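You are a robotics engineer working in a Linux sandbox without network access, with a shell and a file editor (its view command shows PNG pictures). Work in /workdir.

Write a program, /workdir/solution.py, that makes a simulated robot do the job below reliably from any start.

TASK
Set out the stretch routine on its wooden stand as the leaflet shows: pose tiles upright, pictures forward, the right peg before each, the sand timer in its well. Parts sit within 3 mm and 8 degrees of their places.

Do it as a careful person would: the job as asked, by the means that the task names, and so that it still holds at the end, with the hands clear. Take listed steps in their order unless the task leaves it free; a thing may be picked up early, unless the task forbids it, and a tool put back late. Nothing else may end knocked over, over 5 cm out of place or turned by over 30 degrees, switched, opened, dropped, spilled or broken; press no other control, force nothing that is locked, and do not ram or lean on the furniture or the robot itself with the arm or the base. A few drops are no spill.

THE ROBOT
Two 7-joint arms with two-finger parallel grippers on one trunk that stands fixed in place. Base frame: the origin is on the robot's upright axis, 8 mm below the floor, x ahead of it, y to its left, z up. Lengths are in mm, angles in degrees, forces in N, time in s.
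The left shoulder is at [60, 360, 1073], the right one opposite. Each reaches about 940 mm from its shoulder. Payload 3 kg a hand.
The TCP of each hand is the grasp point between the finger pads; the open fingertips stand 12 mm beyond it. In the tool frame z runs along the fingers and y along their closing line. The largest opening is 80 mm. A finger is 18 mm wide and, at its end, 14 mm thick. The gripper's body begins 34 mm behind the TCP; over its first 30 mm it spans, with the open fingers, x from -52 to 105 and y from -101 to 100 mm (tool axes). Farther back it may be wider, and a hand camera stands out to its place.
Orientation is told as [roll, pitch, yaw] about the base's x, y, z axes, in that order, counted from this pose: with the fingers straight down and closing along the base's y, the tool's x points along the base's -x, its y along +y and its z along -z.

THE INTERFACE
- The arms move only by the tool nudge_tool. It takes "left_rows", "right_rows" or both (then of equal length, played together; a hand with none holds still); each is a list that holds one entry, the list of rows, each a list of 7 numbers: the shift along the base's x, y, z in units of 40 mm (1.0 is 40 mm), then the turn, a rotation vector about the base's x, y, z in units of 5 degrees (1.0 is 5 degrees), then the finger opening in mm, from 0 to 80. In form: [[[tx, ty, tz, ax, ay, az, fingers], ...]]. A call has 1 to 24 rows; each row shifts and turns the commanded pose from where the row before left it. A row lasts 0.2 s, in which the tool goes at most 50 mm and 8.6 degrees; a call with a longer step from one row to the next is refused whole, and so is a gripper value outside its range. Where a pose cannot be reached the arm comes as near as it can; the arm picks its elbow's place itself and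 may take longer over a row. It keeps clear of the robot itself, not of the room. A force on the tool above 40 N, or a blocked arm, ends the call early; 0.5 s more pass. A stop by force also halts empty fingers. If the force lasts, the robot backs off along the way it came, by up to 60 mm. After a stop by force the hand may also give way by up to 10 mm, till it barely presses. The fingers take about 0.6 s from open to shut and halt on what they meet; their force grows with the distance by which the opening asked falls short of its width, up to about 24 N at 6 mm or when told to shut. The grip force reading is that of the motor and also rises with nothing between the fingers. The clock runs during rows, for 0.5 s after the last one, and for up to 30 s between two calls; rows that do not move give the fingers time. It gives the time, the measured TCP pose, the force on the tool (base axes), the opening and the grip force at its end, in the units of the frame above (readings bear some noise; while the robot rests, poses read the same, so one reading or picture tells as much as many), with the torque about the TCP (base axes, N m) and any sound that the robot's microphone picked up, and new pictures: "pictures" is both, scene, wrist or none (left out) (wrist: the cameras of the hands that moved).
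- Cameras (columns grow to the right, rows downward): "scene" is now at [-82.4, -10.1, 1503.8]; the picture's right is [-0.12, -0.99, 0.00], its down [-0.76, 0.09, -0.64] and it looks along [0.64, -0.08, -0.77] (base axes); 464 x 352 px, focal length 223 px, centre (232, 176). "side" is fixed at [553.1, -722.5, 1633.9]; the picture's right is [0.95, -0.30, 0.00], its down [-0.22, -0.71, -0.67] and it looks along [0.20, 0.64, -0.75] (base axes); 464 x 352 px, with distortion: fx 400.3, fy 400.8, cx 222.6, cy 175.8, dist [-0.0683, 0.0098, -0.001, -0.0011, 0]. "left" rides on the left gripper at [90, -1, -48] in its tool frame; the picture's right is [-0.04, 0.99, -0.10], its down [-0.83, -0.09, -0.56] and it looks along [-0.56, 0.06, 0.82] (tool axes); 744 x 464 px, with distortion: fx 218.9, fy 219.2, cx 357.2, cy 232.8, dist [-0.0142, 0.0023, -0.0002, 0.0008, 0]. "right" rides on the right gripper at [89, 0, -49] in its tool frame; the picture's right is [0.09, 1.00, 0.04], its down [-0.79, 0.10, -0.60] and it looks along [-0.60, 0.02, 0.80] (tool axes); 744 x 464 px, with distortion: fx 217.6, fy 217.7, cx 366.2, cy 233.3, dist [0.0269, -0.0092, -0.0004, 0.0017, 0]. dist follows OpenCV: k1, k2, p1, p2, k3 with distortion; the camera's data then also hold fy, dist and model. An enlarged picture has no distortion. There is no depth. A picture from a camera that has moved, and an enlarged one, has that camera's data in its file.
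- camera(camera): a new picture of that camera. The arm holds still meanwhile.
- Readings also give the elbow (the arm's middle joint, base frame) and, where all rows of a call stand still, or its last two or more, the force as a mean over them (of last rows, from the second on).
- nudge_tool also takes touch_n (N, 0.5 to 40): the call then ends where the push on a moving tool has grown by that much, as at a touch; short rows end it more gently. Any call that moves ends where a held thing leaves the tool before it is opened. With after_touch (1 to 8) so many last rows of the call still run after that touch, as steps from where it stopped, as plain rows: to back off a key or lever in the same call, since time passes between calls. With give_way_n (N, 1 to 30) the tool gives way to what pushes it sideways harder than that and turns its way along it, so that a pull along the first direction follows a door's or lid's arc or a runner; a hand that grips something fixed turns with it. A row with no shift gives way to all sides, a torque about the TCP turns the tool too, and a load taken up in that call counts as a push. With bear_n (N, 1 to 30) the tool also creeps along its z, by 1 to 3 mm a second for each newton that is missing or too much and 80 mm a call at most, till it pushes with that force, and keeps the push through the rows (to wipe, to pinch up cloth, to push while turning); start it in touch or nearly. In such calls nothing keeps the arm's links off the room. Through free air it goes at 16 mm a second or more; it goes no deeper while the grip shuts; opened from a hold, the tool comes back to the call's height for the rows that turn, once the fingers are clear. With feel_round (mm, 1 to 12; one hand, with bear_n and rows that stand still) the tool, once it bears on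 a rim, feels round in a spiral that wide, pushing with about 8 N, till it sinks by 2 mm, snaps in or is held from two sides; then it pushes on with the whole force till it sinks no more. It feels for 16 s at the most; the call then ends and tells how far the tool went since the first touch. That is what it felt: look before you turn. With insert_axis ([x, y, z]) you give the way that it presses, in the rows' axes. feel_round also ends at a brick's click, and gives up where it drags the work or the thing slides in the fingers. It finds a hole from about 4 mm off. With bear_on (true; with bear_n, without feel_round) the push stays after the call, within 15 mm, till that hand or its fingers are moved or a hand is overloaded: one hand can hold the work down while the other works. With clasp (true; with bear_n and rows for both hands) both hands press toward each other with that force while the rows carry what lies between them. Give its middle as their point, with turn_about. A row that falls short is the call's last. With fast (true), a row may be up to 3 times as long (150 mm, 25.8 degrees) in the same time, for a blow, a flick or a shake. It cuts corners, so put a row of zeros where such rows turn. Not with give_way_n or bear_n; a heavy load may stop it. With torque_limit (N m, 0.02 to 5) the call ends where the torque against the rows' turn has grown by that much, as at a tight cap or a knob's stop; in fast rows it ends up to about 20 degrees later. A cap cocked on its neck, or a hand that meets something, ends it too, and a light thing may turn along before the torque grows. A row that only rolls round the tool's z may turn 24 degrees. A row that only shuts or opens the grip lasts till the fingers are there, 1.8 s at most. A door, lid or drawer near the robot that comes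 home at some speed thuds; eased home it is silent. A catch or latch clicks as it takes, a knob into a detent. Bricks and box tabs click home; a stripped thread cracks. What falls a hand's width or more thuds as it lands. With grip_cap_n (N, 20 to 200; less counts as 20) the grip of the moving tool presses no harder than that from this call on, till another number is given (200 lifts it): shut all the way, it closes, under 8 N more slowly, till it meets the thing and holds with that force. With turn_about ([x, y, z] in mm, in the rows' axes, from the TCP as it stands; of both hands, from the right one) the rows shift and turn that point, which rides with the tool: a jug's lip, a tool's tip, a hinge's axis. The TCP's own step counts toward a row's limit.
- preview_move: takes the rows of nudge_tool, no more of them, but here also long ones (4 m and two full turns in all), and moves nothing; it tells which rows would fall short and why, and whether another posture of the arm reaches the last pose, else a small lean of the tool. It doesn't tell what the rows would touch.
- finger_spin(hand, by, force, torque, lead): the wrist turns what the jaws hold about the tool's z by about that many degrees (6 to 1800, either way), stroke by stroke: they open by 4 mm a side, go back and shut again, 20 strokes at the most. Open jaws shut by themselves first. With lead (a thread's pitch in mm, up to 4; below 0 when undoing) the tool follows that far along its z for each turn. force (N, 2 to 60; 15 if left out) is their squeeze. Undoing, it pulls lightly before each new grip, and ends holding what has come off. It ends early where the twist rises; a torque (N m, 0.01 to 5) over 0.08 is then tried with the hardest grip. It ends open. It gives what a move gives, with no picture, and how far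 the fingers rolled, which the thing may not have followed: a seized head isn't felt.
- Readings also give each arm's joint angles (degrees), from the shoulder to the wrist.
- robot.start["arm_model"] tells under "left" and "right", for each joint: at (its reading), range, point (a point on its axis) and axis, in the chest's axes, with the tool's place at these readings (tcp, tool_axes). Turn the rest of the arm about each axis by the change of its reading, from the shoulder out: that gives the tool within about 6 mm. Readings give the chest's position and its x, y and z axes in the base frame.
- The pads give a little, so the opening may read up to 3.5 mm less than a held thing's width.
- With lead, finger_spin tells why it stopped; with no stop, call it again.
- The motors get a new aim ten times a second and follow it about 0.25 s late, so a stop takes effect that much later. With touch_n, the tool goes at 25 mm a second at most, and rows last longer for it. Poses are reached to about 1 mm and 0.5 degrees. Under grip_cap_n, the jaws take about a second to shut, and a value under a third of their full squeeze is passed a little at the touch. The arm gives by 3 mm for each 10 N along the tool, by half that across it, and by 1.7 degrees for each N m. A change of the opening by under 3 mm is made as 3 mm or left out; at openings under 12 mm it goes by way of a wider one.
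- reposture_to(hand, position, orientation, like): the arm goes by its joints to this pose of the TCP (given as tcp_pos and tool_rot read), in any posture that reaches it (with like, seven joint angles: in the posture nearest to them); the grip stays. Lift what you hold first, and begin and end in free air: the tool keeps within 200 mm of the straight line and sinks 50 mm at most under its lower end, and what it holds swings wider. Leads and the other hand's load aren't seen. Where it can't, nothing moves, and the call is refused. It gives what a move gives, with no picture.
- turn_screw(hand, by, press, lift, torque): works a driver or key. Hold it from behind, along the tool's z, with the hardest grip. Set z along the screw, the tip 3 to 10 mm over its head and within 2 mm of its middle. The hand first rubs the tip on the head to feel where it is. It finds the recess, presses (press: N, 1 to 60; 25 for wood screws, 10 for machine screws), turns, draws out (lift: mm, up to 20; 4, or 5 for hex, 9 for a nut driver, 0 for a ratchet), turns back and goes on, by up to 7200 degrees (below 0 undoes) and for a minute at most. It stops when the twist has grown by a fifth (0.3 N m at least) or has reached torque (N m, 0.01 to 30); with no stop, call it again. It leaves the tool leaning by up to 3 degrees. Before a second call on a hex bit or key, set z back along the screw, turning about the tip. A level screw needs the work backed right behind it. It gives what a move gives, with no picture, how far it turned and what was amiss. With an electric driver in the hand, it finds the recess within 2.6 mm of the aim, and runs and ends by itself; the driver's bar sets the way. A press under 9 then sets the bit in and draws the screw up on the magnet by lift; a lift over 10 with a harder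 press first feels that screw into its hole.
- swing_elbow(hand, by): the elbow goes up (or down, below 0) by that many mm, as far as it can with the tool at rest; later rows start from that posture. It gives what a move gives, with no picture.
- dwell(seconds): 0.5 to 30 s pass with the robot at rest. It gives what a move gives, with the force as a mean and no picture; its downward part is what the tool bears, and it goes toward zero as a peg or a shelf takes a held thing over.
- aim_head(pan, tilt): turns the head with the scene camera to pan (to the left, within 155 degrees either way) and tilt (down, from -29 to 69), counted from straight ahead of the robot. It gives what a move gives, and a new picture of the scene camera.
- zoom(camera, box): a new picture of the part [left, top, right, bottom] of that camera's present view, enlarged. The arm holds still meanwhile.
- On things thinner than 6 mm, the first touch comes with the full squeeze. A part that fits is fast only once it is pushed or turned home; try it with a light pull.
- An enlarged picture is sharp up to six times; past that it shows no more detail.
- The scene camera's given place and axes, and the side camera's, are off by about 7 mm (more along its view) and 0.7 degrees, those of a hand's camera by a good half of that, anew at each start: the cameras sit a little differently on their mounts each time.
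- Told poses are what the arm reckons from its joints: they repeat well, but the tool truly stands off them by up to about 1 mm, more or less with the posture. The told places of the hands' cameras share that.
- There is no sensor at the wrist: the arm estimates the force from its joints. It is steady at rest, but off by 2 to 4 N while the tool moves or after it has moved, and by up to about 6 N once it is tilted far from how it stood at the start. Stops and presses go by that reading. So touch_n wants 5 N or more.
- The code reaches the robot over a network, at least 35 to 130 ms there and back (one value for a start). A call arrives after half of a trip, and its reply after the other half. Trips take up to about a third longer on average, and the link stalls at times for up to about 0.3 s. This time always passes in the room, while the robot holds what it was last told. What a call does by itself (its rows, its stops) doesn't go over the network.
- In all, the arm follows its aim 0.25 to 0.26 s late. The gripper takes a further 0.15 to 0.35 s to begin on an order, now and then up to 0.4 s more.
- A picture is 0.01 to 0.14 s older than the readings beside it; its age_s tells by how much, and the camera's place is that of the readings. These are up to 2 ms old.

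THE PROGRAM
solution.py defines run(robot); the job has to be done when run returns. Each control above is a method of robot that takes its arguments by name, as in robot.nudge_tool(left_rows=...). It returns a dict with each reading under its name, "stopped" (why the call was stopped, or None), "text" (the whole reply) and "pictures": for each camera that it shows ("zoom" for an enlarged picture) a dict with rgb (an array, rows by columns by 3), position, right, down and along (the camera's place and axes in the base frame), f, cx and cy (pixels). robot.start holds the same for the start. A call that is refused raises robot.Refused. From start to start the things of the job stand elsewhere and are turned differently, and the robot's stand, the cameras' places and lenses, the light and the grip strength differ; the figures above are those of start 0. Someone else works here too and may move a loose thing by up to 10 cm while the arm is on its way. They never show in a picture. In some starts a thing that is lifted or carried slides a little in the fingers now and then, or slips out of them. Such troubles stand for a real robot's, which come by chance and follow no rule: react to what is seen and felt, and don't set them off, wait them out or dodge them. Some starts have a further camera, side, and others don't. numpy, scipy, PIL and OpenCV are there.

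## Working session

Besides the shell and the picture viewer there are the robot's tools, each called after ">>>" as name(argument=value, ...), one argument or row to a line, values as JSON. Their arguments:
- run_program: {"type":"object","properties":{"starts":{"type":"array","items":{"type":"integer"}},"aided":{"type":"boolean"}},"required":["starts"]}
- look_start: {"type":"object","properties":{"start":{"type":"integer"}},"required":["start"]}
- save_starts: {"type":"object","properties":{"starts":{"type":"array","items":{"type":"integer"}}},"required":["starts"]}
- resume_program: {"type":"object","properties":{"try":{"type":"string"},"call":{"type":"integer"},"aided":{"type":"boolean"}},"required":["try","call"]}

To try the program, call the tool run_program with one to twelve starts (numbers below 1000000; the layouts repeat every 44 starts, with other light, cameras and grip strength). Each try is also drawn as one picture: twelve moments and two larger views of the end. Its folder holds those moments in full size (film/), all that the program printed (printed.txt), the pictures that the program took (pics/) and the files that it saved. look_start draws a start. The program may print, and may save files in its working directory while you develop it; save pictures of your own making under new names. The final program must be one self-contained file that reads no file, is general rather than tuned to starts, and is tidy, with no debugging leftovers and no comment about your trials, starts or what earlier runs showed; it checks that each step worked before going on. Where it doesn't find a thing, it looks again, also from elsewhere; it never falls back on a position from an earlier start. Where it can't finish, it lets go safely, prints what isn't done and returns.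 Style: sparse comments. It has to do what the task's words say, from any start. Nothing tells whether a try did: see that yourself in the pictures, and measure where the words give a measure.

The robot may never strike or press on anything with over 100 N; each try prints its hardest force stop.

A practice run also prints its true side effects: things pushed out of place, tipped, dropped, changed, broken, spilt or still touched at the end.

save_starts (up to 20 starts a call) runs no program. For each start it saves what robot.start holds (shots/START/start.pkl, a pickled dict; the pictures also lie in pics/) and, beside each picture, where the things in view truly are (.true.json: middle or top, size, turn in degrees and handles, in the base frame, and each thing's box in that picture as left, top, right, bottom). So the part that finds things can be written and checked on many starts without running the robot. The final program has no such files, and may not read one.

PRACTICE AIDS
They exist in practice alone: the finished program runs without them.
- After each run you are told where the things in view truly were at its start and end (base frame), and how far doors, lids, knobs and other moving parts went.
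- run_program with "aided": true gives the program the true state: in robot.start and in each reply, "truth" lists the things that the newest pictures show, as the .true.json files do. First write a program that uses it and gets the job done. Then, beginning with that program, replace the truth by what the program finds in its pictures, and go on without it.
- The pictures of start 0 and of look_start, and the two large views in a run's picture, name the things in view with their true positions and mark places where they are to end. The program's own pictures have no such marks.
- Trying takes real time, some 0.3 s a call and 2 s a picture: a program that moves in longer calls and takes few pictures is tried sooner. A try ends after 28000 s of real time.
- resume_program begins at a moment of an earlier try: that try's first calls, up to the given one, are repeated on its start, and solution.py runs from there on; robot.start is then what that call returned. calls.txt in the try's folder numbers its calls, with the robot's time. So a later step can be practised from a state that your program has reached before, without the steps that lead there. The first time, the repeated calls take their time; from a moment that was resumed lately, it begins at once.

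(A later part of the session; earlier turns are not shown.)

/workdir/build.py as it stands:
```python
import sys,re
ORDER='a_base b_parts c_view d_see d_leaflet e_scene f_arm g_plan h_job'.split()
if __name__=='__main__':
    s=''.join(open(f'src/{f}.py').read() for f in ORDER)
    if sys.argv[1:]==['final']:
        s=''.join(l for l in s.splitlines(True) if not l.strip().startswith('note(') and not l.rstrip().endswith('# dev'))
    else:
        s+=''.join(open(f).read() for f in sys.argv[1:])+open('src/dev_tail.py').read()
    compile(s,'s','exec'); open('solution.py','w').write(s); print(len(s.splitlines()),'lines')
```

>>> run_program(
  starts=[29,73,75,64,65,66,67,68,69,70,71,72],
)

```text
start 29: the program ran to its end; ended at 1291 s after 773 calls; force stops 0; side effects: none; picture: runs/019_start29/film.png
truly, at the start (base frame, mm): cobra pose tile middle [876.0, 128.0, 844.0], turned 88.0 degrees; left twist pose tile middle [814.0, 131.0, 844.0], turned 87.0 degrees; right twist pose tile middle [752.0, 134.0, 844.0], turned 87.0 degrees; half plank pose tile middle [690.0, 138.0, 844.0], turned 87.0 degrees; child pose tile middle [788.0, -372.0, 844.0], turned 87.0 degrees; down dog pose tile middle [850.0, -375.0, 844.0], turned 87.0 degrees; tall kneeling pose tile middle [664.0, -366.0, 844.0], turned 87.0 degrees; side bend pose tile middle [726.0, -369.0, 844.0], turned -93.0 degrees; breath peg middle [641.0, 37.0, 812.0], turned 87.0 degrees; breath peg middle [667.0, -93.0, 826.0], turned -93.0 degrees; breath peg middle [660.0, -218.0, 826.0], turned 96.0 degrees; breath peg middle [658.0, -260.0, 826.0], turned 45.0 degrees; breath peg middle [662.0, -176.0, 826.0], turned -93.0 degrees; breath peg middle [655.0,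 81.0, 822.0], turned -160.0 degrees; breath peg middle [669.0, -51.0, 826.0], turned -6.0 degrees; breath peg middle [664.0, -134.0, 826.0], turned -87.0 degrees
truly, at the end (base frame, mm): cobra pose tile middle [879.0, 21.0, 877.0], turned -93.0 degrees; left twist pose tile middle [876.0, -53.0, 877.0], turned -93.0 degrees; right twist pose tile middle [872.0, -128.0, 877.0], turned -94.0 degrees; half plank pose tile middle [868.0, -202.0, 877.0], turned -94.0 degrees; child pose tile middle [816.0, 24.0, 849.0], turned -92.0 degrees; down dog pose tile middle [812.0, -51.0, 849.0], turned -93.0 degrees; tall kneeling pose tile middle [808.0, -124.0, 849.0], turned -92.0 degrees; side bend pose tile middle [804.0, -197.0, 849.0], turned -93.0 degrees; breath peg middle [772.0, -196.0, 832.0], turned 26.0 degrees; breath peg middle [840.0, -125.0, 860.0], turned -78.0 degrees; breath peg middle [776.0, -122.0, 832.0], turned 126.0 degrees; breath peg middle [784.0, 25.0, 832.0], turned 90.0 degrees; breath peg middle [836.0, -199.0, 860.0], turned -77.0 degrees; breath peg middle [780.0, -48.0, 832.0], turned -158.0 degrees; breath peg middle [844.0, -51.0, 860.0], turned -8.0 degrees; breath peg middle [847.0, 22.0, 860.0], turned -85.0 degrees
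real 1571 in calls 1376 cpu 68

start 73: the program ran to its end; ended at 1276 s after 775 calls; force stops 0; side effects: none; picture: runs/019_start73/film.png
truly, at the start (base frame, mm): cobra pose tile middle [876.0, 128.0, 852.0], turned 88.0 degrees; left twist pose tile middle [814.0, 131.0, 852.0], turned 87.0 degrees; right twist pose tile middle [752.0, 134.0, 852.0], turned 87.0 degrees; half plank pose tile middle [690.0, 138.0, 852.0], turned 87.0 degrees; child pose tile middle [788.0, -372.0, 852.0], turned 87.0 degrees; down dog pose tile middle [850.0, -375.0, 852.0], turned 87.0 degrees; tall kneeling pose tile middle [664.0, -366.0, 852.0], turned 87.0 degrees; side bend pose tile middle [726.0, -369.0, 852.0], turned -93.0 degrees; breath peg middle [641.0, 37.0, 820.0], turned 87.0 degrees; breath peg middle [667.0, -93.0, 834.0], turned -93.0 degrees; breath peg middle [660.0, -218.0, 834.0], turned 96.0 degrees; breath peg middle [658.0, -260.0, 834.0], turned 45.0 degrees; breath peg middle [662.0, -176.0, 834.0], turned -93.0 degrees; breath peg middle [655.0, 81.0, 830.0], turned -160.0 degrees; breath peg middle [669.0, -51.0, 834.0], turned -6.0 degrees; breath peg middle [664.0, -134.0, 834.0], turned -87.0 degrees
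truly, at the end (base frame, mm): cobra pose tile middle [879.0, 21.0, 885.0], turned -93.0 degrees; left twist pose tile middle [876.0, -53.0, 885.0], turned -92.0 degrees; right twist pose tile middle [872.0, -127.0, 885.0], turned -93.0 degrees; half plank pose tile middle [868.0, -201.0, 885.0], turned -93.0 degrees; child pose tile middle [815.0, 24.0, 857.0], turned -93.0 degrees; down dog pose tile middle [812.0, -49.0, 857.0], turned -93.0 degrees; tall kneeling pose tile middle [808.0, -123.0, 857.0], turned -92.0 degrees; side bend pose tile middle [805.0, -197.0, 857.0], turned -93.0 degrees; breath peg middle [772.0, -196.0, 840.0], turned 27.0 degrees; breath peg middle [840.0, -125.0, 868.0], turned -79.0 degrees; breath peg middle [776.0, -122.0, 840.0], turned 127.0 degrees; breath peg middle [783.0, 26.0, 840.0], turned 60.0 degrees; breath peg middle [836.0, -199.0, 868.0], turned -78.0 degrees; breath peg middle [780.0, -48.0, 840.0], turned -160.0 degrees; breath peg middle [844.0, -51.0, 868.0], turned -5.0 degrees; breath peg middle [847.0, 22.0, 868.0], turned -86.0 degrees
real 1605 in calls 1348 cpu 72

start 75: the program ran to its end; ended at 890 s after 536 calls; force stops 0; side effects: none; picture: runs/019_start75/film.png
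truly, at the start (base frame, mm): cobra pose tile middle [732.0, -239.0, 856.0], turned -83.0 degrees; left twist pose tile middle [734.0, 269.0, 856.0], turned -83.0 degrees; right twist pose tile middle [855.0, -225.0, 856.0], turned -83.0 degrees; half plank pose tile middle [611.0, 254.0, 856.0], turned -83.0 degrees; child pose tile middle [793.0, -232.0, 856.0], turned -83.0 degrees; down dog pose tile middle [796.0, 276.0, 856.0], turned -83.0 degrees; tall kneeling pose tile middle [673.0, 261.0, 856.0], turned -83.0 degrees; side bend pose tile middle [670.0, -246.0, 856.0], turned -83.0 degrees; breath peg middle [589.0, 135.0, 834.0], turned -117.0 degrees; breath peg middle [626.0, 23.0, 838.0], turned -83.0 degrees; breath peg middle [641.0, -102.0, 838.0], turned -83.0 degrees; breath peg middle [619.0, 195.0, 834.0], turned -26.0 degrees; breath peg middle [636.0, -60.0, 838.0], turned -83.0 degrees; breath peg middle [646.0, -144.0, 838.0], turned -83.0 degrees; breath peg middle [621.0, 65.0, 838.0], turned -83.0 degrees; breath peg middle [667.0, -9.0, 823.0], turned -82.0 degrees
truly, at the end (base frame, mm): cobra pose tile middle [817.0, 170.0, 889.0], turned -84.0 degrees; left twist pose tile middle [826.0, 97.0, 889.0], turned -84.0 degrees; right twist pose tile middle [835.0, 24.0, 889.0], turned -83.0 degrees; half plank pose tile middle [843.0, -50.0, 889.0], turned -84.0 degrees; child pose tile middle [753.0, 163.0, 861.0], turned -83.0 degrees; down dog pose tile middle [762.0, 90.0, 861.0], turned -83.0 degrees; tall kneeling pose tile middle [771.0, 16.0, 861.0], turned -84.0 degrees; side bend pose tile middle [780.0, -57.0, 861.0], turned -83.0 degrees; breath peg middle [730.0, 86.0, 844.0], turned -106.0 degrees; breath peg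 middle [794.0, 94.0, 872.0], turned -83.0 degrees; breath peg middle [739.0, 13.0, 844.0], turned -84.0 degrees; breath peg middle [811.0, -54.0, 872.0], turned -12.0 degrees; breath peg middle [722.0, 159.0, 844.0], turned -69.0 degrees; breath peg middle [785.0, 167.0, 872.0], turned -84.0 degrees; breath peg middle [803.0, 20.0, 872.0], turned -83.0 degrees; breath peg middle [748.0, -61.0, 844.0], turned -24.0 degrees
real 1215 in calls 921 cpu 74

start 64: the program ran to its end; ended at 1196 s after 651 calls; force stops 0; side effects: none; picture: runs/019_start64/film.png
truly, at the start (base frame, mm): cobra pose tile middle [618.0, -269.0, 855.0], turned -91.0 degrees; left twist pose tile middle [689.0, 234.0, 855.0], turned -91.0 degrees; right twist pose tile middle [742.0, -271.0, 855.0], turned -91.0 degrees; half plank pose tile middle [565.0, 236.0, 855.0], turned -91.0 degrees; child pose tile middle [680.0, -270.0, 855.0], turned -91.0 degrees; down dog pose tile middle [751.0, 233.0, 855.0], turned -91.0 degrees; tall kneeling pose tile middle [627.0, 235.0, 855.0], turned -91.0 degrees; side bend pose tile middle [556.0, -268.0, 855.0], turned -91.0 degrees; breath peg middle [550.0, 89.0, 837.0], turned -91.0 degrees; breath peg middle [569.0, 2.0, 833.0], turned 21.0 degrees; breath peg middle [547.0, -121.0, 837.0], turned -91.0 degrees; breath peg middle [557.0, 157.0, 833.0], turned 164.0 degrees; breath peg middle [547.0, -79.0, 837.0], turned -91.0 degrees; breath peg middle [546.0, -163.0, 837.0], turned -91.0 degrees; breath peg middle [571.0, 44.0, 833.0], turned 141.0 degrees; breath peg middle [548.0, -37.0, 837.0], turned -91.0 degrees
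truly, at the end (base frame, mm): cobra pose tile middle [758.0, 126.0, 888.0], turned -91.0 degrees; left twist pose tile middle [757.0, 52.0, 888.0], turned -91.0 degrees; right twist pose tile middle [756.0, -22.0, 888.0], turned -91.0 degrees; half plank pose tile middle [754.0, -96.0, 888.0], turned -91.0 degrees; child pose tile middle [694.0, 127.0, 860.0], turned -91.0 degrees; down dog pose tile middle [692.0, 53.0, 860.0], turned -91.0 degrees; tall kneeling pose tile middle [691.0, -21.0, 860.0], turned -91.0 degrees; side bend pose tile middle [690.0, -95.0, 860.0], turned -91.0 degrees; breath peg middle [726.0, 126.0, 871.0], turned -90.0 degrees; breath peg middle [659.0, -20.0, 843.0], turned -151.0 degrees; breath peg middle [723.0, -21.0, 871.0], turned -97.0 degrees; breath peg middle [662.0, 127.0, 843.0], turned 68.0 degrees; breath peg middle [722.0, -96.0, 871.0], turned -87.0 degrees; breath peg middle [660.0, 53.0, 843.0], turned -95.0 degrees; breath peg middle [725.0, 52.0, 871.0], turned 142.0 degrees; breath peg middle [658.0, -94.0, 843.0], turned -74.0 degrees
the pink tile has slipped out of the fingers
the pink tile has slipped out of the fingers
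the right arm did not get there: out of reach
real 2110 in calls 1154 cpu 509

start 65: the program ran to its end; ended at 724 s after 475 calls; force stops 0; side effects: none; picture: runs/019_start65/film.png
truly, at the start (base frame, mm): cobra pose tile middle [665.0, -353.0, 856.0], turned -93.0 degrees; left twist pose tile middle [750.0, 148.0, 856.0], turned -93.0 degrees; right twist pose tile middle [789.0, -358.0, 856.0], turned -93.0 degrees; half plank pose tile middle [626.0, 154.0, 856.0], turned -93.0 degrees; child pose tile middle [727.0, -355.0, 856.0], turned -93.0 degrees; down dog pose tile middle [812.0, 145.0, 856.0], turned -93.0 degrees; tall kneeling pose tile middle [688.0, 151.0, 856.0], turned -93.0 degrees; side bend pose tile middle [603.0, -350.0, 856.0], turned -93.0 degrees; breath peg middle [608.0, 7.0, 838.0], turned -93.0 degrees; breath peg middle [604.0, -76.0, 838.0], turned -93.0 degrees; breath peg middle [598.0, -202.0, 838.0], turned -93.0 degrees; breath peg middle [602.0, 72.0, 838.0], turned -129.0 degrees; breath peg middle [600.0, -160.0, 838.0], turned -93.0 degrees; breath peg middle [596.0, -244.0, 838.0], turned -93.0 degrees; breath peg middle [606.0, -35.0, 838.0], turned -93.0 degrees; breath peg middle [602.0, -118.0, 838.0], turned -93.0 degrees
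truly, at the end (base frame, mm): cobra pose tile middle [816.0, 38.0, 889.0], turned -93.0 degrees; left twist pose tile middle [813.0, -36.0, 889.0], turned -92.0 degrees; right twist pose tile middle [809.0, -110.0, 889.0], turned -94.0 degrees; half plank pose tile middle [806.0, -183.0, 889.0], turned -94.0 degrees; child pose tile middle [752.0, 40.0, 861.0], turned -93.0 degrees; down dog pose tile middle [749.0, -33.0, 861.0], turned -93.0 degrees; tall kneeling pose tile middle [746.0, -107.0, 861.0], turned -92.0 degrees; side bend pose tile middle [742.0, -181.0, 861.0], turned -93.0 degrees; breath peg middle [784.0, 39.0, 872.0], turned -95.0 degrees; breath peg middle [777.0, -108.0, 872.0], turned -93.0 degrees; breath peg middle [781.0, -35.0, 872.0], turned -93.0 degrees; breath peg middle [774.0, -182.0, 872.0], turned -139.0 degrees; breath peg middle [720.0, 42.0, 844.0], turned -94.0 degrees; breath peg middle [717.0, -32.0, 844.0], turned -94.0 degrees; breath peg middle [714.0, -105.0, 844.0], turned -93.0 degrees; breath peg middle [710.0, -179.0, 844.0], turned -77.0 degrees
real 942 in calls 762 cpu 56

start 66: the program ran to its end; ended at 717 s after 476 calls; force stops 0; side effects: none; picture: runs/019_start66/film.png
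truly, at the start (base frame, mm): cobra pose tile middle [651.0, -154.0, 848.0], turned -87.0 degrees; left twist pose tile middle [687.0, 353.0, 848.0], turned -87.0 degrees; right twist pose tile middle [775.0, -147.0, 848.0], turned -87.0 degrees; half plank pose tile middle [564.0, 347.0, 848.0], turned -87.0 degrees; child pose tile middle [713.0, -150.0, 848.0], turned -87.0 degrees; down dog pose tile middle [749.0, 356.0, 848.0], turned -87.0 degrees; tall kneeling pose tile middle [625.0, 350.0, 848.0], turned -87.0 degrees; side bend pose tile middle [589.0, -157.0, 848.0], turned -87.0 degrees; breath peg middle [559.0, 199.0, 830.0], turned -87.0 degrees; breath peg middle [563.0, 115.0, 830.0], turned -87.0 degrees; breath peg middle [570.0, -11.0, 830.0], turned -87.0 degrees; breath peg middle [557.0, 241.0, 830.0], turned -87.0 degrees; breath peg middle [568.0, 31.0, 830.0], turned -87.0 degrees; breath peg middle [558.0, -125.0, 826.0], turned 130.0 degrees; breath peg middle [561.0, 157.0, 830.0], turned -87.0 degrees; breath peg middle [565.0, 73.0, 830.0], turned -87.0 degrees
truly, at the end (base frame, mm): cobra pose tile middle [764.0, 249.0, 881.0], turned -87.0 degrees; left twist pose tile middle [767.0, 176.0, 881.0], turned -87.0 degrees; right twist pose tile middle [771.0, 102.0, 881.0], turned -87.0 degrees; half plank pose tile middle [775.0, 27.0, 881.0], turned -87.0 degrees; child pose tile middle [700.0, 246.0, 853.0], turned -87.0 degrees; down dog pose tile middle [704.0, 172.0, 853.0], turned -88.0 degrees; tall kneeling pose tile middle [707.0, 98.0, 853.0], turned -87.0 degrees; side bend pose tile middle [711.0, 25.0, 853.0], turned -88.0 degrees; breath peg middle [671.0, 171.0, 836.0], turned -87.0 degrees; breath peg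 middle [739.0, 101.0, 864.0], turned -85.0 degrees; breath peg middle [736.0, 174.0, 864.0], turned -88.0 degrees; breath peg middle [743.0, 27.0, 864.0], turned -87.0 degrees; breath peg middle [668.0, 245.0, 836.0], turned -89.0 degrees; breath peg middle [679.0, 23.0, 836.0], turned 137.0 degrees; breath peg middle [675.0, 97.0, 836.0], turned -87.0 degrees; breath peg middle [732.0, 248.0, 864.0], turned -88.0 degrees
real 993 in calls 834 cpu 47

start 67: the program ran to its end; ended at 1244 s after 653 calls; force stops 0; side effects: rt tall kneeling on the floor; picture: runs/019_start67/film.png
truly, at the start (base frame, mm): cobra pose tile middle [763.0, 267.0, 841.0], turned -84.0 degrees; left twist pose tile middle [824.0, 274.0, 841.0], turned -84.0 degrees; right twist pose tile middle [615.0, 257.0, 838.0], turned 94.0 degrees; half plank pose tile middle [815.0, -234.0, 841.0], turned 96.0 degrees; child pose tile middle [753.0, -241.0, 841.0], turned -84.0 degrees; down dog pose tile middle [877.0, -228.0, 841.0], turned -84.0 degrees; tall kneeling pose tile middle [692.0, -247.0, 841.0], turned 96.0 degrees; side bend pose tile middle [701.0, 261.0, 841.0], turned 96.0 degrees; breath peg middle [651.0, 23.0, 823.0], turned -13.0 degrees; breath peg middle [643.0, 107.0, 823.0], turned 4.0 degrees; breath peg middle [647.0, 65.0, 823.0], turned -33.0 degrees; breath peg middle [664.0, -102.0, 823.0], turned 112.0 degrees; breath peg middle [660.0, -60.0, 823.0], turned 162.0 degrees; breath peg middle [638.0, 149.0, 823.0], turned 22.0 degrees; breath peg middle [686.0, -140.0, 823.0], turned -162.0 degrees; breath peg middle [656.0, -19.0, 823.0], turned -144.0 degrees
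truly, at the end (base frame, mm): cobra pose tile middle [845.0, 168.0, 874.0], turned -84.0 degrees; left twist pose tile middle [852.0, 94.0, 874.0], turned -85.0 degrees; right twist pose tile middle [859.0, 21.0, 874.0], turned -84.0 degrees; half plank pose tile middle [867.0, -53.0, 874.0], turned -84.0 degrees; child pose tile middle [780.0, 162.0, 846.0], turned -84.0 degrees; down dog pose tile middle [788.0, 88.0, 846.0], turned -84.0 degrees; tall kneeling pose tile middle [330.0, -439.0, -3.0], turned 100.0 degrees; side bend pose tile middle [804.0, -60.0, 846.0], turned -84.0 degrees; breath peg middle [756.0, 84.0, 829.0], turned -10.0 degrees; breath peg middle [828.0, 18.0, 857.0], turned 4.0 degrees; breath peg middle [764.0, 11.0, 829.0], turned -19.0 degrees; breath peg middle [748.0, 158.0, 829.0], turned 122.0 degrees; breath peg middle [835.0, -56.0, 857.0], turned 174.0 degrees; breath peg middle [772.0, -62.0, 829.0], turned 50.0 degrees; breath peg middle [820.0, 91.0, 857.0], turned -159.0 degrees; breath peg middle [812.0, 165.0, 857.0], turned -141.0 degrees
the teal tile has slipped out of the fingers
the purple tile has slipped out of the fingers
not done: the purple tile is not in its place
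real 1884 in calls 1135 cpu 414

start 68: the program ran to its end; ended at 2973 s after 1500 calls; force stops 0; side effects: none; picture: runs/019_start68/film.png
truly, at the start (base frame, mm): cobra pose tile middle [886.0, 83.0, 849.0], turned 83.0 degrees; left twist pose tile middle [644.0, -397.0, 849.0], turned -97.0 degrees; right twist pose tile middle [829.0, -418.0, 849.0], turned 83.0 degrees; half plank pose tile middle [824.0, 90.0, 849.0], turned -97.0 degrees; child pose tile middle [706.0, -404.0, 849.0], turned 83.0 degrees; down dog pose tile middle [767.0, -411.0, 849.0], turned 83.0 degrees; tall kneeling pose tile middle [701.0, 104.0, 849.0], turned 83.0 degrees; side bend pose tile middle [763.0, 97.0, 849.0], turned 83.0 degrees; breath peg middle [663.0, -124.0, 831.0], turned -125.0 degrees; breath peg middle [673.0, -41.0, 831.0], turned -26.0 degrees; breath peg middle [649.0, -250.0, 831.0], turned -97.0 degrees; breath peg middle [709.0, 29.0, 827.0], turned 97.0 degrees; breath peg middle [654.0, -208.0, 831.0], turned 118.0 degrees; breath peg middle [644.0, -291.0, 831.0], turned 161.0 degrees; breath peg middle [668.0, -83.0, 831.0], turned -32.0 degrees; breath peg middle [658.0, -166.0, 831.0], turned 119.0 degrees
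truly, at the end (base frame, mm): cobra pose tile middle [768.0, 67.0, 827.0], turned 149.0 degrees; left twist pose tile middle [873.0, -98.0, 882.0], turned -96.0 degrees; right twist pose tile middle [865.0, -171.0, 882.0], turned -96.0 degrees; half plank pose tile middle [857.0, -245.0, 882.0], turned 84.0 degrees; child pose tile middle [705.0, -403.0, 849.0], turned -97.0 degrees; down dog pose tile middle [810.0, -90.0, 854.0], turned -96.0 degrees; tall kneeling pose tile middle [802.0, -164.0, 854.0], turned -96.0 degrees; side bend pose tile middle [793.0, -237.0, 854.0], turned -96.0 degrees; breath peg middle [662.0, -124.0, 831.0], turned -125.0 degrees; breath peg middle [842.0, -94.0, 865.0], turned -24.0 degrees; breath peg middle [825.0, -241.0, 865.0], turned -81.0 degrees; breath peg middle [708.0, 30.0, 827.0], turned 97.0 degrees; breath peg middle [786.0, -13.0, 837.0], turned 116.0 degrees; breath peg middle [778.0, -87.0, 837.0], turned -164.0 degrees; breath peg middle [833.0, -168.0, 865.0], turned -28.0 degrees; breath peg middle [850.0, -21.0, 865.0], turned 138.0 degrees
the purple tile has slipped out of the fingers
the grey tile has slipped out of the fingers
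the grey tile has slipped out of the fingers
the pink tile has slipped out of the fingers
the grey tile has slipped out of the fingers
the grey tile has slipped out of the fingers
the pink tile has slipped out of the fingers
CRASH Traceback (most recent call last):
  File "solution.py", line 1874, in run
    _run(Rec())
    ~~~~^^^^^^^
  File "solution.py", line 1834, in run
    stage()
    ~~~~~^^
  File "solution.py", line 1816, in set_out
    self.survey(retry=idle)
    ~~~~~~~~~~~^^^^^^^^^^^^
  File "solution.py", line 1451, in survey
    views = [self.look_from(arm, scene.mat.pose, post)
             ~~~~~~~~~~~~~~^^^^^^^^^^^^^^^^^^^^^^^^^^^
  File "solution.py", line 1383, in look_from
    self.travel(arm, arm.within_reach(tool @ TOOL_DOWN, 25))
    ~~~~~~~~~~~^^^^^^^^^^^^^^^^^^^^^^^^^^^^^^^^^^^^^^^^^^^^^
  File "solution.py", line 1357, in travel
    arm.go(*self.way(arm, end), end)
    ~~~~~~^^^^^^^^^^^^^^^^^^^^^^^^^^
  File "solution.py", line 987, in go
    if stopped := self.play(self.path(stops, step)):
                  ~~~~~~~~~^^^^^^^^^^^^^^^^^^^^^^^^
  File "solution.py", line 968, in play
    reply = self.robot.nudge_tool(**self.rows(batch), **options)
  File "solution.py", line 1862, in call
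    if len(log) > 1500: raise RuntimeError('too many calls')
                        ^^^^^^^^^^^^^^^^^^^^^^^^^^^^^^^^^^^^
RuntimeError: too many calls

real 4951 in calls 2628 cpu 1861

start 69: the program ran to its end; ended at 1030 s after 637 calls; force stops 0; side effects: none; picture: runs/019_start69/film.png
truly, at the start (base frame, mm): cobra pose tile middle [842.0, 122.0, 853.0], turned 83.0 degrees; left twist pose tile middle [844.0, -386.0, 853.0], turned 83.0 degrees; right twist pose tile middle [904.0, 115.0, 853.0], turned 83.0 degrees; half plank pose tile middle [780.0, 130.0, 853.0], turned 85.0 degrees; child pose tile middle [719.0, 137.0, 853.0], turned -97.0 degrees; down dog pose tile middle [659.0, -364.0, 853.0], turned 83.0 degrees; tall kneeling pose tile middle [782.0, -378.0, 853.0], turned 83.0 degrees; side bend pose tile middle [721.0, -371.0, 853.0], turned 83.0 degrees; breath peg middle [670.0, -174.0, 835.0], turned 23.0 degrees; breath peg middle [679.0, -91.0, 835.0], turned -97.0 degrees; breath peg middle [665.0, -216.0, 835.0], turned -87.0 degrees; breath peg middle [695.0, 79.0, 831.0], turned -82.0 degrees; breath peg middle [689.0, -8.0, 835.0], turned 28.0 degrees; breath peg middle [660.0, -258.0, 835.0], turned -60.0 degrees; breath peg middle [684.0, -49.0, 835.0], turned 26.0 degrees; breath peg middle [674.0, -133.0, 835.0], turned -97.0 degrees
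truly, at the end (base frame, mm): cobra pose tile middle [900.0, 8.0, 886.0], turned -97.0 degrees; left twist pose tile middle [891.0, -65.0, 886.0], turned -97.0 degrees; right twist pose tile middle [882.0, -139.0, 886.0], turned -98.0 degrees; half plank pose tile middle [874.0, -212.0, 886.0], turned -97.0 degrees; child pose tile middle [836.0, 16.0, 858.0], turned -97.0 degrees; down dog pose tile middle [827.0, -58.0, 858.0], turned -97.0 degrees; tall kneeling pose tile middle [818.0, -131.0, 858.0], turned -98.0 degrees; side bend pose tile middle [810.0, -205.0, 858.0], turned -98.0 degrees; breath peg middle [868.0, 12.0, 869.0], turned 22.0 degrees; breath peg middle [850.0, -136.0, 869.0], turned -94.0 degrees; breath peg middle [787.0, -127.0, 841.0], turned -73.0 degrees; breath peg middle [842.0, -209.0, 869.0], turned -92.0 degrees; breath peg middle [804.0, 19.0, 841.0], turned 13.0 degrees; breath peg middle [777.0, -201.0, 841.0], turned -45.0 degrees; breath peg middle [859.0, -62.0, 869.0], turned 27.0 degrees; breath peg middle [795.0, -54.0, 841.0], turned -98.0 degrees
real 1306 in calls 1101 cpu 54

start 70: the program ran to its end; ended at 948 s after 592 calls; force stops 0; side effects: none; picture: runs/019_start70/film.png
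truly, at the start (base frame, mm): cobra pose tile middle [683.0, -312.0, 853.0], turned -90.0 degrees; left twist pose tile middle [749.0, 192.0, 853.0], turned -90.0 degrees; right twist pose tile middle [807.0, -313.0, 853.0], turned -90.0 degrees; half plank pose tile middle [625.0, 193.0, 853.0], turned -90.0 degrees; child pose tile middle [745.0, -312.0, 853.0], turned -90.0 degrees; down dog pose tile middle [811.0, 191.0, 853.0], turned -90.0 degrees; tall kneeling pose tile middle [687.0, 192.0, 853.0], turned -90.0 degrees; side bend pose tile middle [621.0, -311.0, 853.0], turned -90.0 degrees; breath peg middle [657.0, 76.0, 820.0], turned 84.0 degrees; breath peg middle [611.0, -38.0, 835.0], turned -90.0 degrees; breath peg middle [610.0, -164.0, 835.0], turned -90.0 degrees; breath peg middle [640.0, 122.0, 831.0], turned -136.0 degrees; breath peg middle [649.0, -111.0, 820.0], turned -91.0 degrees; breath peg middle [610.0, -206.0, 835.0], turned -90.0 degrees; breath peg middle [612.0, 4.0, 835.0], turned -90.0 degrees; breath peg middle [611.0, -80.0, 835.0], turned -90.0 degrees
truly, at the end (base frame, mm): cobra pose tile middle [819.0, 85.0, 886.0], turned -90.0 degrees; left twist pose tile middle [819.0, 10.0, 886.0], turned -91.0 degrees; right twist pose tile middle [818.0, -64.0, 886.0], turned -91.0 degrees; half plank pose tile middle [817.0, -138.0, 886.0], turned -91.0 degrees; child pose tile middle [755.0, 84.0, 858.0], turned -91.0 degrees; down dog pose tile middle [755.0, 11.0, 858.0], turned -91.0 degrees; tall kneeling pose tile middle [754.0, -63.0, 858.0], turned -91.0 degrees; side bend pose tile middle [753.0, -137.0, 858.0], turned -90.0 degrees; breath peg middle [721.0, -137.0, 841.0], turned 164.0 degrees; breath peg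 middle [786.0, -63.0, 869.0], turned -90.0 degrees; breath peg middle [787.0, 11.0, 869.0], turned -91.0 degrees; breath peg middle [786.0, -138.0, 869.0], turned -135.0 degrees; breath peg middle [723.0, 85.0, 841.0], turned -135.0 degrees; breath peg middle [787.0, 84.0, 869.0], turned -91.0 degrees; breath peg middle [722.0, -63.0, 841.0], turned -89.0 degrees; breath peg middle [723.0, 11.0, 841.0], turned -90.0 degrees
truly, parts that move: middle bench drawer slides from 0 (shut) to 360 (open) mm: 41.8 at the start, 41.8 to 41.8 on the way, 41.8 at the end; add key slides from 0 (shut) to 2 (open) mm: -0 at the start, -0 to -0 on the way, -0 at the end
real 1361 in calls 982 cpu 105

start 71: the program ran to its end; ended at 908 s after 558 calls; force stops 0; side effects: none; picture: runs/019_start71/film.png
truly, at the start (base frame, mm): cobra pose tile middle [743.0, -223.0, 855.0], turned -87.0 degrees; left twist pose tile middle [779.0, 283.0, 855.0], turned -87.0 degrees; right twist pose tile middle [867.0, -217.0, 855.0], turned -87.0 degrees; half plank pose tile middle [655.0, 277.0, 855.0], turned -87.0 degrees; child pose tile middle [805.0, -220.0, 855.0], turned -87.0 degrees; down dog pose tile middle [841.0, 286.0, 855.0], turned -87.0 degrees; tall kneeling pose tile middle [717.0, 280.0, 855.0], turned -87.0 degrees; side bend pose tile middle [682.0, -227.0, 855.0], turned -87.0 degrees; breath peg middle [651.0, 129.0, 837.0], turned -87.0 degrees; breath peg middle [655.0, 45.0, 837.0], turned -87.0 degrees; breath peg middle [662.0, -81.0, 837.0], turned -87.0 degrees; breath peg middle [680.0, 165.0, 833.0], turned 159.0 degrees; breath peg middle [660.0, -39.0, 837.0], turned -87.0 degrees; breath peg middle [706.0, -149.0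, 823.0], turned -77.0 degrees; breath peg middle [653.0, 87.0, 837.0], turned -87.0 degrees; breath peg middle [657.0, 3.0, 837.0], turned -87.0 degrees
truly, at the end (base frame, mm): cobra pose tile middle [855.0, 181.0, 888.0], turned -87.0 degrees; left twist pose tile middle [859.0, 106.0, 888.0], turned -87.0 degrees; right twist pose tile middle [863.0, 33.0, 888.0], turned -87.0 degrees; half plank pose tile middle [867.0, -41.0, 888.0], turned -87.0 degrees; child pose tile middle [791.0, 177.0, 860.0], turned -87.0 degrees; down dog pose tile middle [795.0, 103.0, 860.0], turned -86.0 degrees; tall kneeling pose tile middle [799.0, 29.0, 860.0], turned -87.0 degrees; side bend pose tile middle [803.0, -45.0, 860.0], turned -87.0 degrees; breath peg middle [763.0, 101.0, 843.0], turned -88.0 degrees; breath peg middle [827.0, 105.0, 871.0], turned -86.0 degrees; breath peg middle [767.0, 28.0, 843.0], turned -88.0 degrees; breath peg middle [759.0, 175.0, 843.0], turned 151.0 degrees; breath peg middle [835.0, -43.0, 871.0], turned -86.0 degrees; breath peg middle [771.0, -46.0, 843.0], turned -86.0 degrees; breath peg middle [831.0, 30.0, 871.0], turned -87.0 degrees; breath peg middle [823.0, 179.0, 871.0], turned -85.0 degrees
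real 1328 in calls 942 cpu 107

start 72: the program ran to its end; ended at 796 s after 499 calls; force stops 0; side effects: none; picture: runs/019_start72/film.png
truly, at the start (base frame, mm): cobra pose tile middle [608.0, -171.0, 847.0], turned 89.0 degrees; left twist pose tile middle [806.0, 329.0, 847.0], turned 88.0 degrees; right twist pose tile middle [682.0, 332.0, 847.0], turned -91.0 degrees; half plank pose tile middle [670.0, -172.0, 847.0], turned -91.0 degrees; child pose tile middle [620.0, 333.0, 847.0], turned 89.0 degrees; down dog pose tile middle [732.0, -174.0, 847.0], turned -91.0 degrees; tall kneeling pose tile middle [744.0, 330.0, 847.0], turned -91.0 degrees; side bend pose tile middle [794.0, -175.0, 847.0], turned 89.0 degrees; breath peg middle [604.0, 187.0, 829.0], turned -91.0 degrees; breath peg middle [602.0, 103.0, 829.0], turned -91.0 degrees; breath peg middle [599.0, -23.0, 829.0], turned -91.0 degrees; breath peg middle [599.0, 261.0, 825.0], turned 81.0 degrees; breath peg middle [600.0, 19.0, 829.0], turned -91.0 degrees; breath peg middle [576.0, -113.0, 825.0], turned -98.0 degrees; breath peg middle [603.0, 145.0, 829.0], turned 29.0 degrees; breath peg middle [601.0, 61.0, 829.0], turned -91.0 degrees
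truly, at the end (base frame, mm): cobra pose tile middle [812.0, 222.0, 880.0], turned -91.0 degrees; left twist pose tile middle [810.0, 148.0, 880.0], turned -91.0 degrees; right twist pose tile middle [809.0, 74.0, 880.0], turned -91.0 degrees; half plank pose tile middle [807.0, -1.0, 880.0], turned -92.0 degrees; child pose tile middle [748.0, 224.0, 852.0], turned -91.0 degrees; down dog pose tile middle [747.0, 149.0, 852.0], turned -91.0 degrees; tall kneeling pose tile middle [745.0, 75.0, 852.0], turned -91.0 degrees; side bend pose tile middle [743.0, 1.0, 852.0], turned -91.0 degrees; breath peg middle [714.0, 150.0, 835.0], turned -92.0 degrees; breath peg middle [777.0, 74.0, 863.0], turned -93.0 degrees; breath peg middle [778.0, 149.0, 863.0], turned -92.0 degrees; breath peg middle [716.0, 224.0, 835.0], turned 88.0 degrees; breath peg middle [775.0, 1.0, 863.0], turned -102.0 degrees; breath peg middle [780.0, 223.0, 863.0], turned -106.0 degrees; breath peg middle [713.0, 76.0, 835.0], turned 44.0 degrees; breath peg middle [711.0, 2.0, 835.0], turned -80.0 degrees
real 1071 in calls 830 cpu 58
```

```bash
cd /workdir; cat tmp/o49.txt; wc -l tmp/e49.txt; cat summ.py | head -60; cat notes.py calls.py
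```

```text
tint -8.574273110019835 9.38713387693062 orange 19.847341122299568 32.069460344363556 yellow 41.07677908693657 53.94113392834793 time 84.62710390985012
014_start45  | red peg 3.8mm 9deg
014_start56  | yellow tile 0.0mm 180deg
015_start1  | red peg 6.4mm 13deg
015_start10  | grey tile cert 0.50
015_start12  | yellow tile 0.0mm 180deg | grey tile cert 0.45
015_start14  | red peg 48.0mm 176deg
017_start100  | yellow tile 0.0mm 180deg | grey tile cert 0.47
018_start29  | teal tile 0.0mm 180deg
48 tmp/e49.txt
import sys
from rv import *
def summ(run,everything=False):
    R=Run(run); print('==',run); line=''
    def out(l):
        if everything or any(k in l for k in('SLIDE','ERR','FAIL','!','UNREACH','missing [\'','PECK','slid')): print(l)
    for n in R.N:
        t=n[1]
        if t=='move':
            out(line); lean=angle(n[6][:3,2],-UP)
            line=f'{n[0]} {n[2]} c{n[3]:.1f} {n[4][0]} w{n[5]} l{lean:.0f} ->{n[7].split()[1]}'
        if t=='gripped': line+=f' g({n[3]:.0f},{n[4]:.1f})'
        if t=='hold':
            v=[p for p in R.pics if p['call']<=n[0] and not p['zoom']][-1]; T=v['reply'].get('truth')
            if norm(n[4][[0,2]])>(4.5 if 'tile' in n[2] else 2.1): line+=f' SLIDE@{n[0]}{n[4].round(1)}'
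            if T:
                off,tt=truth_off(globals(),part_of(n[2]),T,n[3])
                if off is not None and 2.2<norm(off)<28: line+=f' ERR@{n[0]}{off.round(1)}'
        if t=='lower': line+=f' {"PECK" if n[2] or n[3] else ""}{n[4]:.0f}'
        if t=='put': line+=' ok' if n[3] else ' FAIL'
        if t=='slid': line+=f' slid {n[2]:.0f} short {n[3]:.1f} F{n[4]}'
        if t=='drag': out(line); line=f'{n[0]} !DRAG {n[2]} c{n[3]:.1f} {n[4][0]} by {n[6][:2].round()}'
        if t in('pressed','dragged'): line+=f' {t} {n[2]:.1f} F{n[3].round()}'
        if t=='stand' and n[3]<7: line+=f' !stand{n[2]},{n[3]}'
        if t=='regrip': line+=' !STUCK' if n[2:] and n[2] else ' !REGRIP'
        if t=='dropping': line+=' (drop)'
        if t=='unreachable': line+=' UNREACH'
        if t=='trouble': line+=f' !{n[0]} {n[2]}'
        if t=='survey': line+=f' [survey {n[0]} missing {[a for a,P in n[2] if P is None]}]'
    out(line)
for r in sys.argv[1:]:
    if r!='all': summ(r,'all' in sys.argv)
import sys,pickle,numpy as np
from scipy.spatial.transform import Rotation as R
np.set_printoptions(precision=1,suppress=True,linewidth=200)
def f(a):
    if isinstance(a,np.ndarray) and a.shape==(4,4):
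        return '<%s %s>'%(a[:3,3],R.from_matrix(a[:3,:3]).as_euler('xyz',degrees=True))
    if isinstance(a,(float,np.floating)): return '%.2f'%a
    if isinstance(a,(list,tuple)): return '['+' '.join(f(x) for x in a)+']'
    if isinstance(a,dict): return '{'+' '.join(str(k)+':'+f(v) for k,v in a.items())+'}'
    return str(a)
if __name__=='__main__':
    run=sys.argv[1]; lo,hi=int(sys.argv[2]),int(sys.argv[3]); tags=sys.argv[4:]
    N=pickle.load(open(f'runs/{run}/notes.pkl','rb'))
    import re
    for n in N:
        if lo<=n[0]<=hi and (n[1] in tags if tags else n[1] not in('try','search','round','there','survey','calibrated')):
            print(re.sub(r'\s+',' ',' '.join(f(x) for x in n)).replace('[ ','['))
import sys,pickle,numpy as np
np.set_printoptions(precision=1,suppress=True,linewidth=200)
run=sys.argv[1]; lo,hi=int(sys.argv[2]),int(sys.argv[3])
log=pickle.load(open(f'runs/{run}/log.pkl','rb'))
for i,(n,kw,r,t) in enumerate(log):
    if lo<=i<=hi:
        if n=='nudge_tool' and 'refused' not in r:
            h='left' if 'left_rows' in kw else 'right'; rows=np.array(kw[h+'_rows'][0])
            print(i,h,len(rows),(rows[:,:3].sum(0)*40),(rows[:,3:6].sum(0)*5),rows[-1,6],{k:v for k,v in kw.items() if 'rows' not in k},'t',r['time_s'],np.array(r[h+'_tcp_pos']),np.array(r[h+'_tool_rot']),'F',np.array(r[h+'_force']),'w',r[h+'_width'],(r['stopped'] or '')[:70], np.array(r[h+'_joint angles']).round().astype(int) if len(sys.argv)>4 else '')
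        else: print(i,n,{k:v for k,v in kw.items() if 'rows' not in k},r.get('refused',''), r.get('text','')[:300] if n=='preview_move' else '')
```

```bash
cd /workdir && OMP_NUM_THREADS=1 python summ.py 019_start67 019_start68 019_start64 | cut -c1-220
```

```text
== 019_start67
184 teal tile c1.0 l w52 l30 ->stand g(1,52.0) FAIL !201 the teal tile has slipped out of the fingers [survey 220 missing []]
265 purple tile c2.2 r w52 l20 ->stand g(-1,52.0) FAIL !279 the purple tile has slipped out of the fingers [survey 301 missing ['purple tile']] [survey 320 missing ['purple tile']]
555 white sand timer c1.0 r w26 l30 ->stand g(1,25.8) -0 ok [survey 594 missing ['purple tile']] [survey 613 missing ['purple tile']] [survey 631 missing ['purple tile']] [survey 653 missing ['purple tile']]
== 019_start68
 [survey 52 missing ['white peg', 'white peg']] [survey 71 missing ['white peg', 'white peg']]
190 purple tile c2.5 r w52 l0 ->stand g(-1,51.5) !202 the purple tile has slipped out of the fingers [survey 222 missing ['white peg', 'white peg']] [survey 241 missing ['white peg', 'white peg']]
241 purple tile c2.5 r w52 l0 ->stand g(0,51.5) SLIDE@257[-1.  0.  8.] -2 -1 ok
541 white sand timer c1.0 r w26 l30 ->stand g(-0,25.8) 0 ok [survey 584 missing ['white peg', 'white peg']] [survey 604 missing ['white peg', 'white peg']]
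604 grey tile c12.7 r w52 l70 ->rack g(-0,51.0) SLIDE@617[-6.  0.  3.] !REGRIP
642 grey tile c5.9 r w52 l30 ->rack g(-0,51.2) !654 the grey tile has slipped out of the fingers [survey 675 missing ['white peg', 'white peg']] [survey 693 missing ['white peg', 'white peg']]
718 grey tile c2.0 r w52 l10 ->stand g(-0,51.5) !728 the grey tile has slipped out of the fingers [survey 747 missing ['white peg', 'white peg']] [survey 766 missing ['white peg', 'white peg']]
788 teal tile c2.0 r w52 l20 ->rack g(0,51.5) SLIDE@802[-3.  0.  6.] -1 ok
900 pink tile c3.3 l w52 l20 ->rack g(0,52.0) FAIL !915 the pink tile has slipped out of the fingers [survey 936 missing ['white peg', 'white peg']] [survey 954 missing ['white peg', 'white peg']]
1052 grey tile c17.8 r w52 l70 ->mat g(-0,51.0) SLIDE@1063[-7.  0.  3.] !REGRIP
1066 grey tile c18.1 r w52 l70 ->mat g(0,51.0) SLIDE@1084[-7.  0.  2.] SLIDE@1087[-5.  0.  2.] SLIDE@1090[-14.   0.   7.] 5 ok
1116 grey tile c5.6 r w52 l30 ->rack g(-0,51.0) 9 PECK0 ok
1166 teal tile c2.2 r w52 l20 ->stand g(-0,51.5) 0 ok [survey 1208 missing ['white peg', 'white peg']] [survey 1228 missing ['white peg', 'white peg']]
1298 grey tile c7.3 r w52 l50 ->rack g(0,51.2) FAIL !1311 the grey tile has slipped out of the fingers [survey 1330 missing ['white peg', 'white peg']] [survey 1348 missing ['white peg', 'white peg']]
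1348 grey tile c2.0 r w52 l20 ->stand g(-0,51.5) FAIL !1360 the grey tile has slipped out of the fingers [survey 1380 missing ['white peg', 'white peg']] [survey 1398 missing ['white peg', 'white peg']]
1398 !DRAG grey tile c0.5 r by [ 4. 25.] pressed 5.6 F[ 2. -4. -2.] dragged 0.0 F[ 2. -4. 11.] [survey 1425 missing ['white peg', 'white peg']]
1467 pink tile c20.4 r w52 l50 ->rack g(0,51.2) FAIL !1480 the pink tile has slipped out of the fingers [survey 1500 missing ['white peg', 'white peg']]
== 019_start64
48 pink tile c1.9 l w52 l20 ->stand g(0,52.0) FAIL !62 the pink tile has slipped out of the fingers [survey 81 missing []]
81 pink tile c2.0 r w52 l20 ->stand g(-0,52.0) FAIL !93 the pink tile has slipped out of the fingers [survey 111 missing []]
157 yellow tile c2.1 r w52 l20 ->stand g(-0,51.2) 19 PECK4 PECK4 ok
185 green tile c2.1 r w52 l20 ->stand UNREACH
187 green tile c2.1 r w52 l39 ->stand UNREACH
189 green tile c2.2 r w52 l0 ->stand UNREACH
214 teal tile c1.0 r w52 l20 ->stand g(-0,52.0) FAIL FAIL 8 0 ok !245 the right arm did not get there: out of reach [survey 268 missing ['white sand timer']] [survey 289 missing []]
```

```bash
cd /workdir && cat rv.py | head -80; cat look.py; ls runs/019_start68/pics | head -50 | tr '\n' ' '; python notes.py 019_start68 0 71 tint round calibrated | cut -c1-400
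```

```text
from data import *
import build
def note(*a): pass
src(globals(),*build.ORDER)
class Run:
    def __init__(s,run):
        s.log,s.pics=load(run); s.N=pickle.load(open(f'runs/{run}/notes.pkl','rb'))
        c=[n for n in s.N if n[1]=='calibrated'][0]; s.stand=c[2]; s.C={}
        for k,(m,g) in c[3].items():
            s.C[k]=Camera(None,k); s.C[k].mount=m; s.C[k].grey=g
    def view(s,call):
        p=[p for p in s.pics if p['call']==call][0]; v=View(rgb(p),s.C[p['cam']]); n=p['cam']; v.pic=p
        if n!='scene':
            r=p['reply']; T=pose(r[n+'_tcp_pos'],Rotation.from_euler('xyz',r[n+'_tool_rot'],degrees=True).as_rotvec(degrees=True))@TOOL_DOWN
            v.hand=placed(finger_boxes(r[n+'_width']+4)+PALM_BOXES[:2],T); v.tool=T
        return v
    def notes(s,tag,lo=0,hi=9999): return [n for n in s.N if n[1]==tag and lo<=n[0]<=hi]
def part_of(name):
    c,k=name.split(' ',1); return Part({'tile':TILE,'peg':PEG,'sand timer':TIMER}[k],c)
def plot(x,Y,lo,hi,w=700,h=300,title=''):
    im=np.full((h,w,3),255,np.uint8); rng=np.random.default_rng(0)
    X=lambda a:(np.asarray(a)-x[0])/(x[-1]-x[0])*(w-1); Yy=lambda a:(hi-np.asarray(a))/(hi-lo)*(h-1)
    for g in np.arange(np.ceil(lo*10),hi*10)/10: cv2.line(im,(0,int(Yy(g))),(w,int(Yy(g))),(220,220,220)); cv2.putText(im,'%.1f'%g,(0,int(Yy(g))),0,.35,(0,0,0))
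    for y in Y: cv2.polylines(im,[np.int32(np.c_[X(x),Yy(np.nan_to_num(y))]*8)],False,tuple(int(c) for c in rng.integers(0,200,3)),1,cv2.LINE_AA,3)
    cv2.putText(im,title,(40,15),0,.5,(0,0,0)); return im
def survey_of(R,c):
    S=R.notes('survey',c,c)[-1][2]; sc=Scene(R.stand)
    for f,(n,P) in zip(sc.fixtures,S[17:]): f.pose=P
    for n,P in S[:17]: p=part_of(n); p.pose=P; sc.parts.append(p)
    V=[R.view(p['call']) for p in R.pics if c-25<p['call']<=c and (p['cam']!='scene' or p['zoom'])][-8:]
    return sc,V
import sys
from rv import *
# look.py RUN:SURVEYCALL:NAME ... -> best views of part with fit
ims=[]
for a in sys.argv[1:]:
    run,call,name=a.split(':'); R=Run(run); sc,V=survey_of(R,int(call)); T=[t for v in V[::-1] for t in v.pic['reply'].get('truth') or []]
    for p in sc.parts:
        if str(p)==name and p.pose is not None and (not sc.socket_of(p,2.5) or p.kind is TILE):
            L=inverse(sc.mat.pose)@p.pose; off,t=truth_off(globals(),p,T); h=apply(p.pose,p.kind.heart)
            print(a,'kit',apply(L,p.kind.heart).round(),'X',h[0].round(),'up',L[2,:3].round(2),'axis',L[:3,2].round(2),'err',None if off is None else off.round(1),t and t['tilt'])
            W=sorted(V,key=lambda v:-v.sees(apply(p.pose,p.kind.corners),sc.solids(p)).mean()+.1*v.mm_per_pixel(h))[:4]
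            for v in W:
                k=400/(200/v.mm_per_pixel(h)); m=v.project(h); A=np.array([[k,0,200-k*m[0]],[0,k,150-k*m[1]]])
                im=cv2.warpAffine((v.rgb/v.camera.grey*105).clip(0,255).astype(np.uint8),A,(400,300),flags=cv2.INTER_CUBIC)
                for q in Outline(p,p.pose[None],v,sc.solids(p)).pixels: cv2.circle(im,tuple(int(x) for x in ((q*k+A[:,2])*8).round()),7,(0,255,0),-1,cv2.LINE_AA,3)
                ims.append(im)
mont(ims,'tmp/a.png',4)
000_left.json 000_left.png 000_right.json 000_right.png 000_scene.json 000_scene.png 000_side.json 000_side.png 005_scene.json 005_scene.png 006_zoom.json 006_zoom.png 007_scene.json 007_scene.png 008_zoom.json 008_zoom.png 009_zoom.json 009_zoom.png 013_left.json 013_left.png 017_left.json 017_left.png 021_left.json 021_left.png 023_left.json 023_left.png 029_right.json 029_right.png 033_right.json 033_right.png 037_right.json 037_right.png 039_right.json 039_right.png 043_scene.json 043_scene.png 044_zoom.json 044_zoom.png 046_left.json 046_left.png 049_left.json 049_left.png 051_left.json 051_left.png 055_right.json 055_right.png 058_right.json 058_right.png 060_right.json 060_right.png 31 calibrated <[764.1 -157.1 811. ] [0. 0. -6.5]> {scene:[<[4.8 -2.1 -2.6] [0.4 0.4 0.2]> [125. 118.3 115.1]] left:[<[0.8 6.9 2.5] [-0.1 -0. -0.4]> [85.7 86.6 85.6]] right:[<[-3. 2.2 -3.1] [0.1 -0.2 0. ]> [94.4 91.3 89.1]]} [6 2 7 7 6 6 7 1 8 6]
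52 tint 7.29
52 round pink tile [-2.9 -2.9 0. -0.1]
52 round orange tile [0. -0.3 -0.6 -0.7]
52 round yellow tile [-1. -1. 0.1 -0.1]
52 round green tile [-0.8 -0.3 -0.4 -0.7]
52 round teal tile [-1.4 -1.4 0.8 -0.5]
52 round blue tile [-2.7 -1.5 -0. -0.1]
52 round purple tile [-1.6 -0.7 0.4 -0.2]
52 round grey tile [-2.1 -1.6 -0.4 -0.3]
52 round white sand timer [2. -0. 2. -0.]
71 round pink tile [-0.1 -0.1 -3.4 -3.4]
71 round orange tile [0. -0.3 -0.4 -0.5]
71 round yellow tile [0.1 -0.1 -1. -1. ]
71 round green tile [-0.3 -0.8 -0.5 -0.5]
71 round teal tile [0.7 -0.4 -1.3 -1.3]
71 round blue tile [-0. -0.1 -2.6 -1.7]
71 round purple tile [0.2 -0.1 -1.6 -0.8]
71 round grey tile [-0.6 -0.5 -2. -1.5]
71 round white sand timer [2.1 -0. 2.1 -0. ]
```

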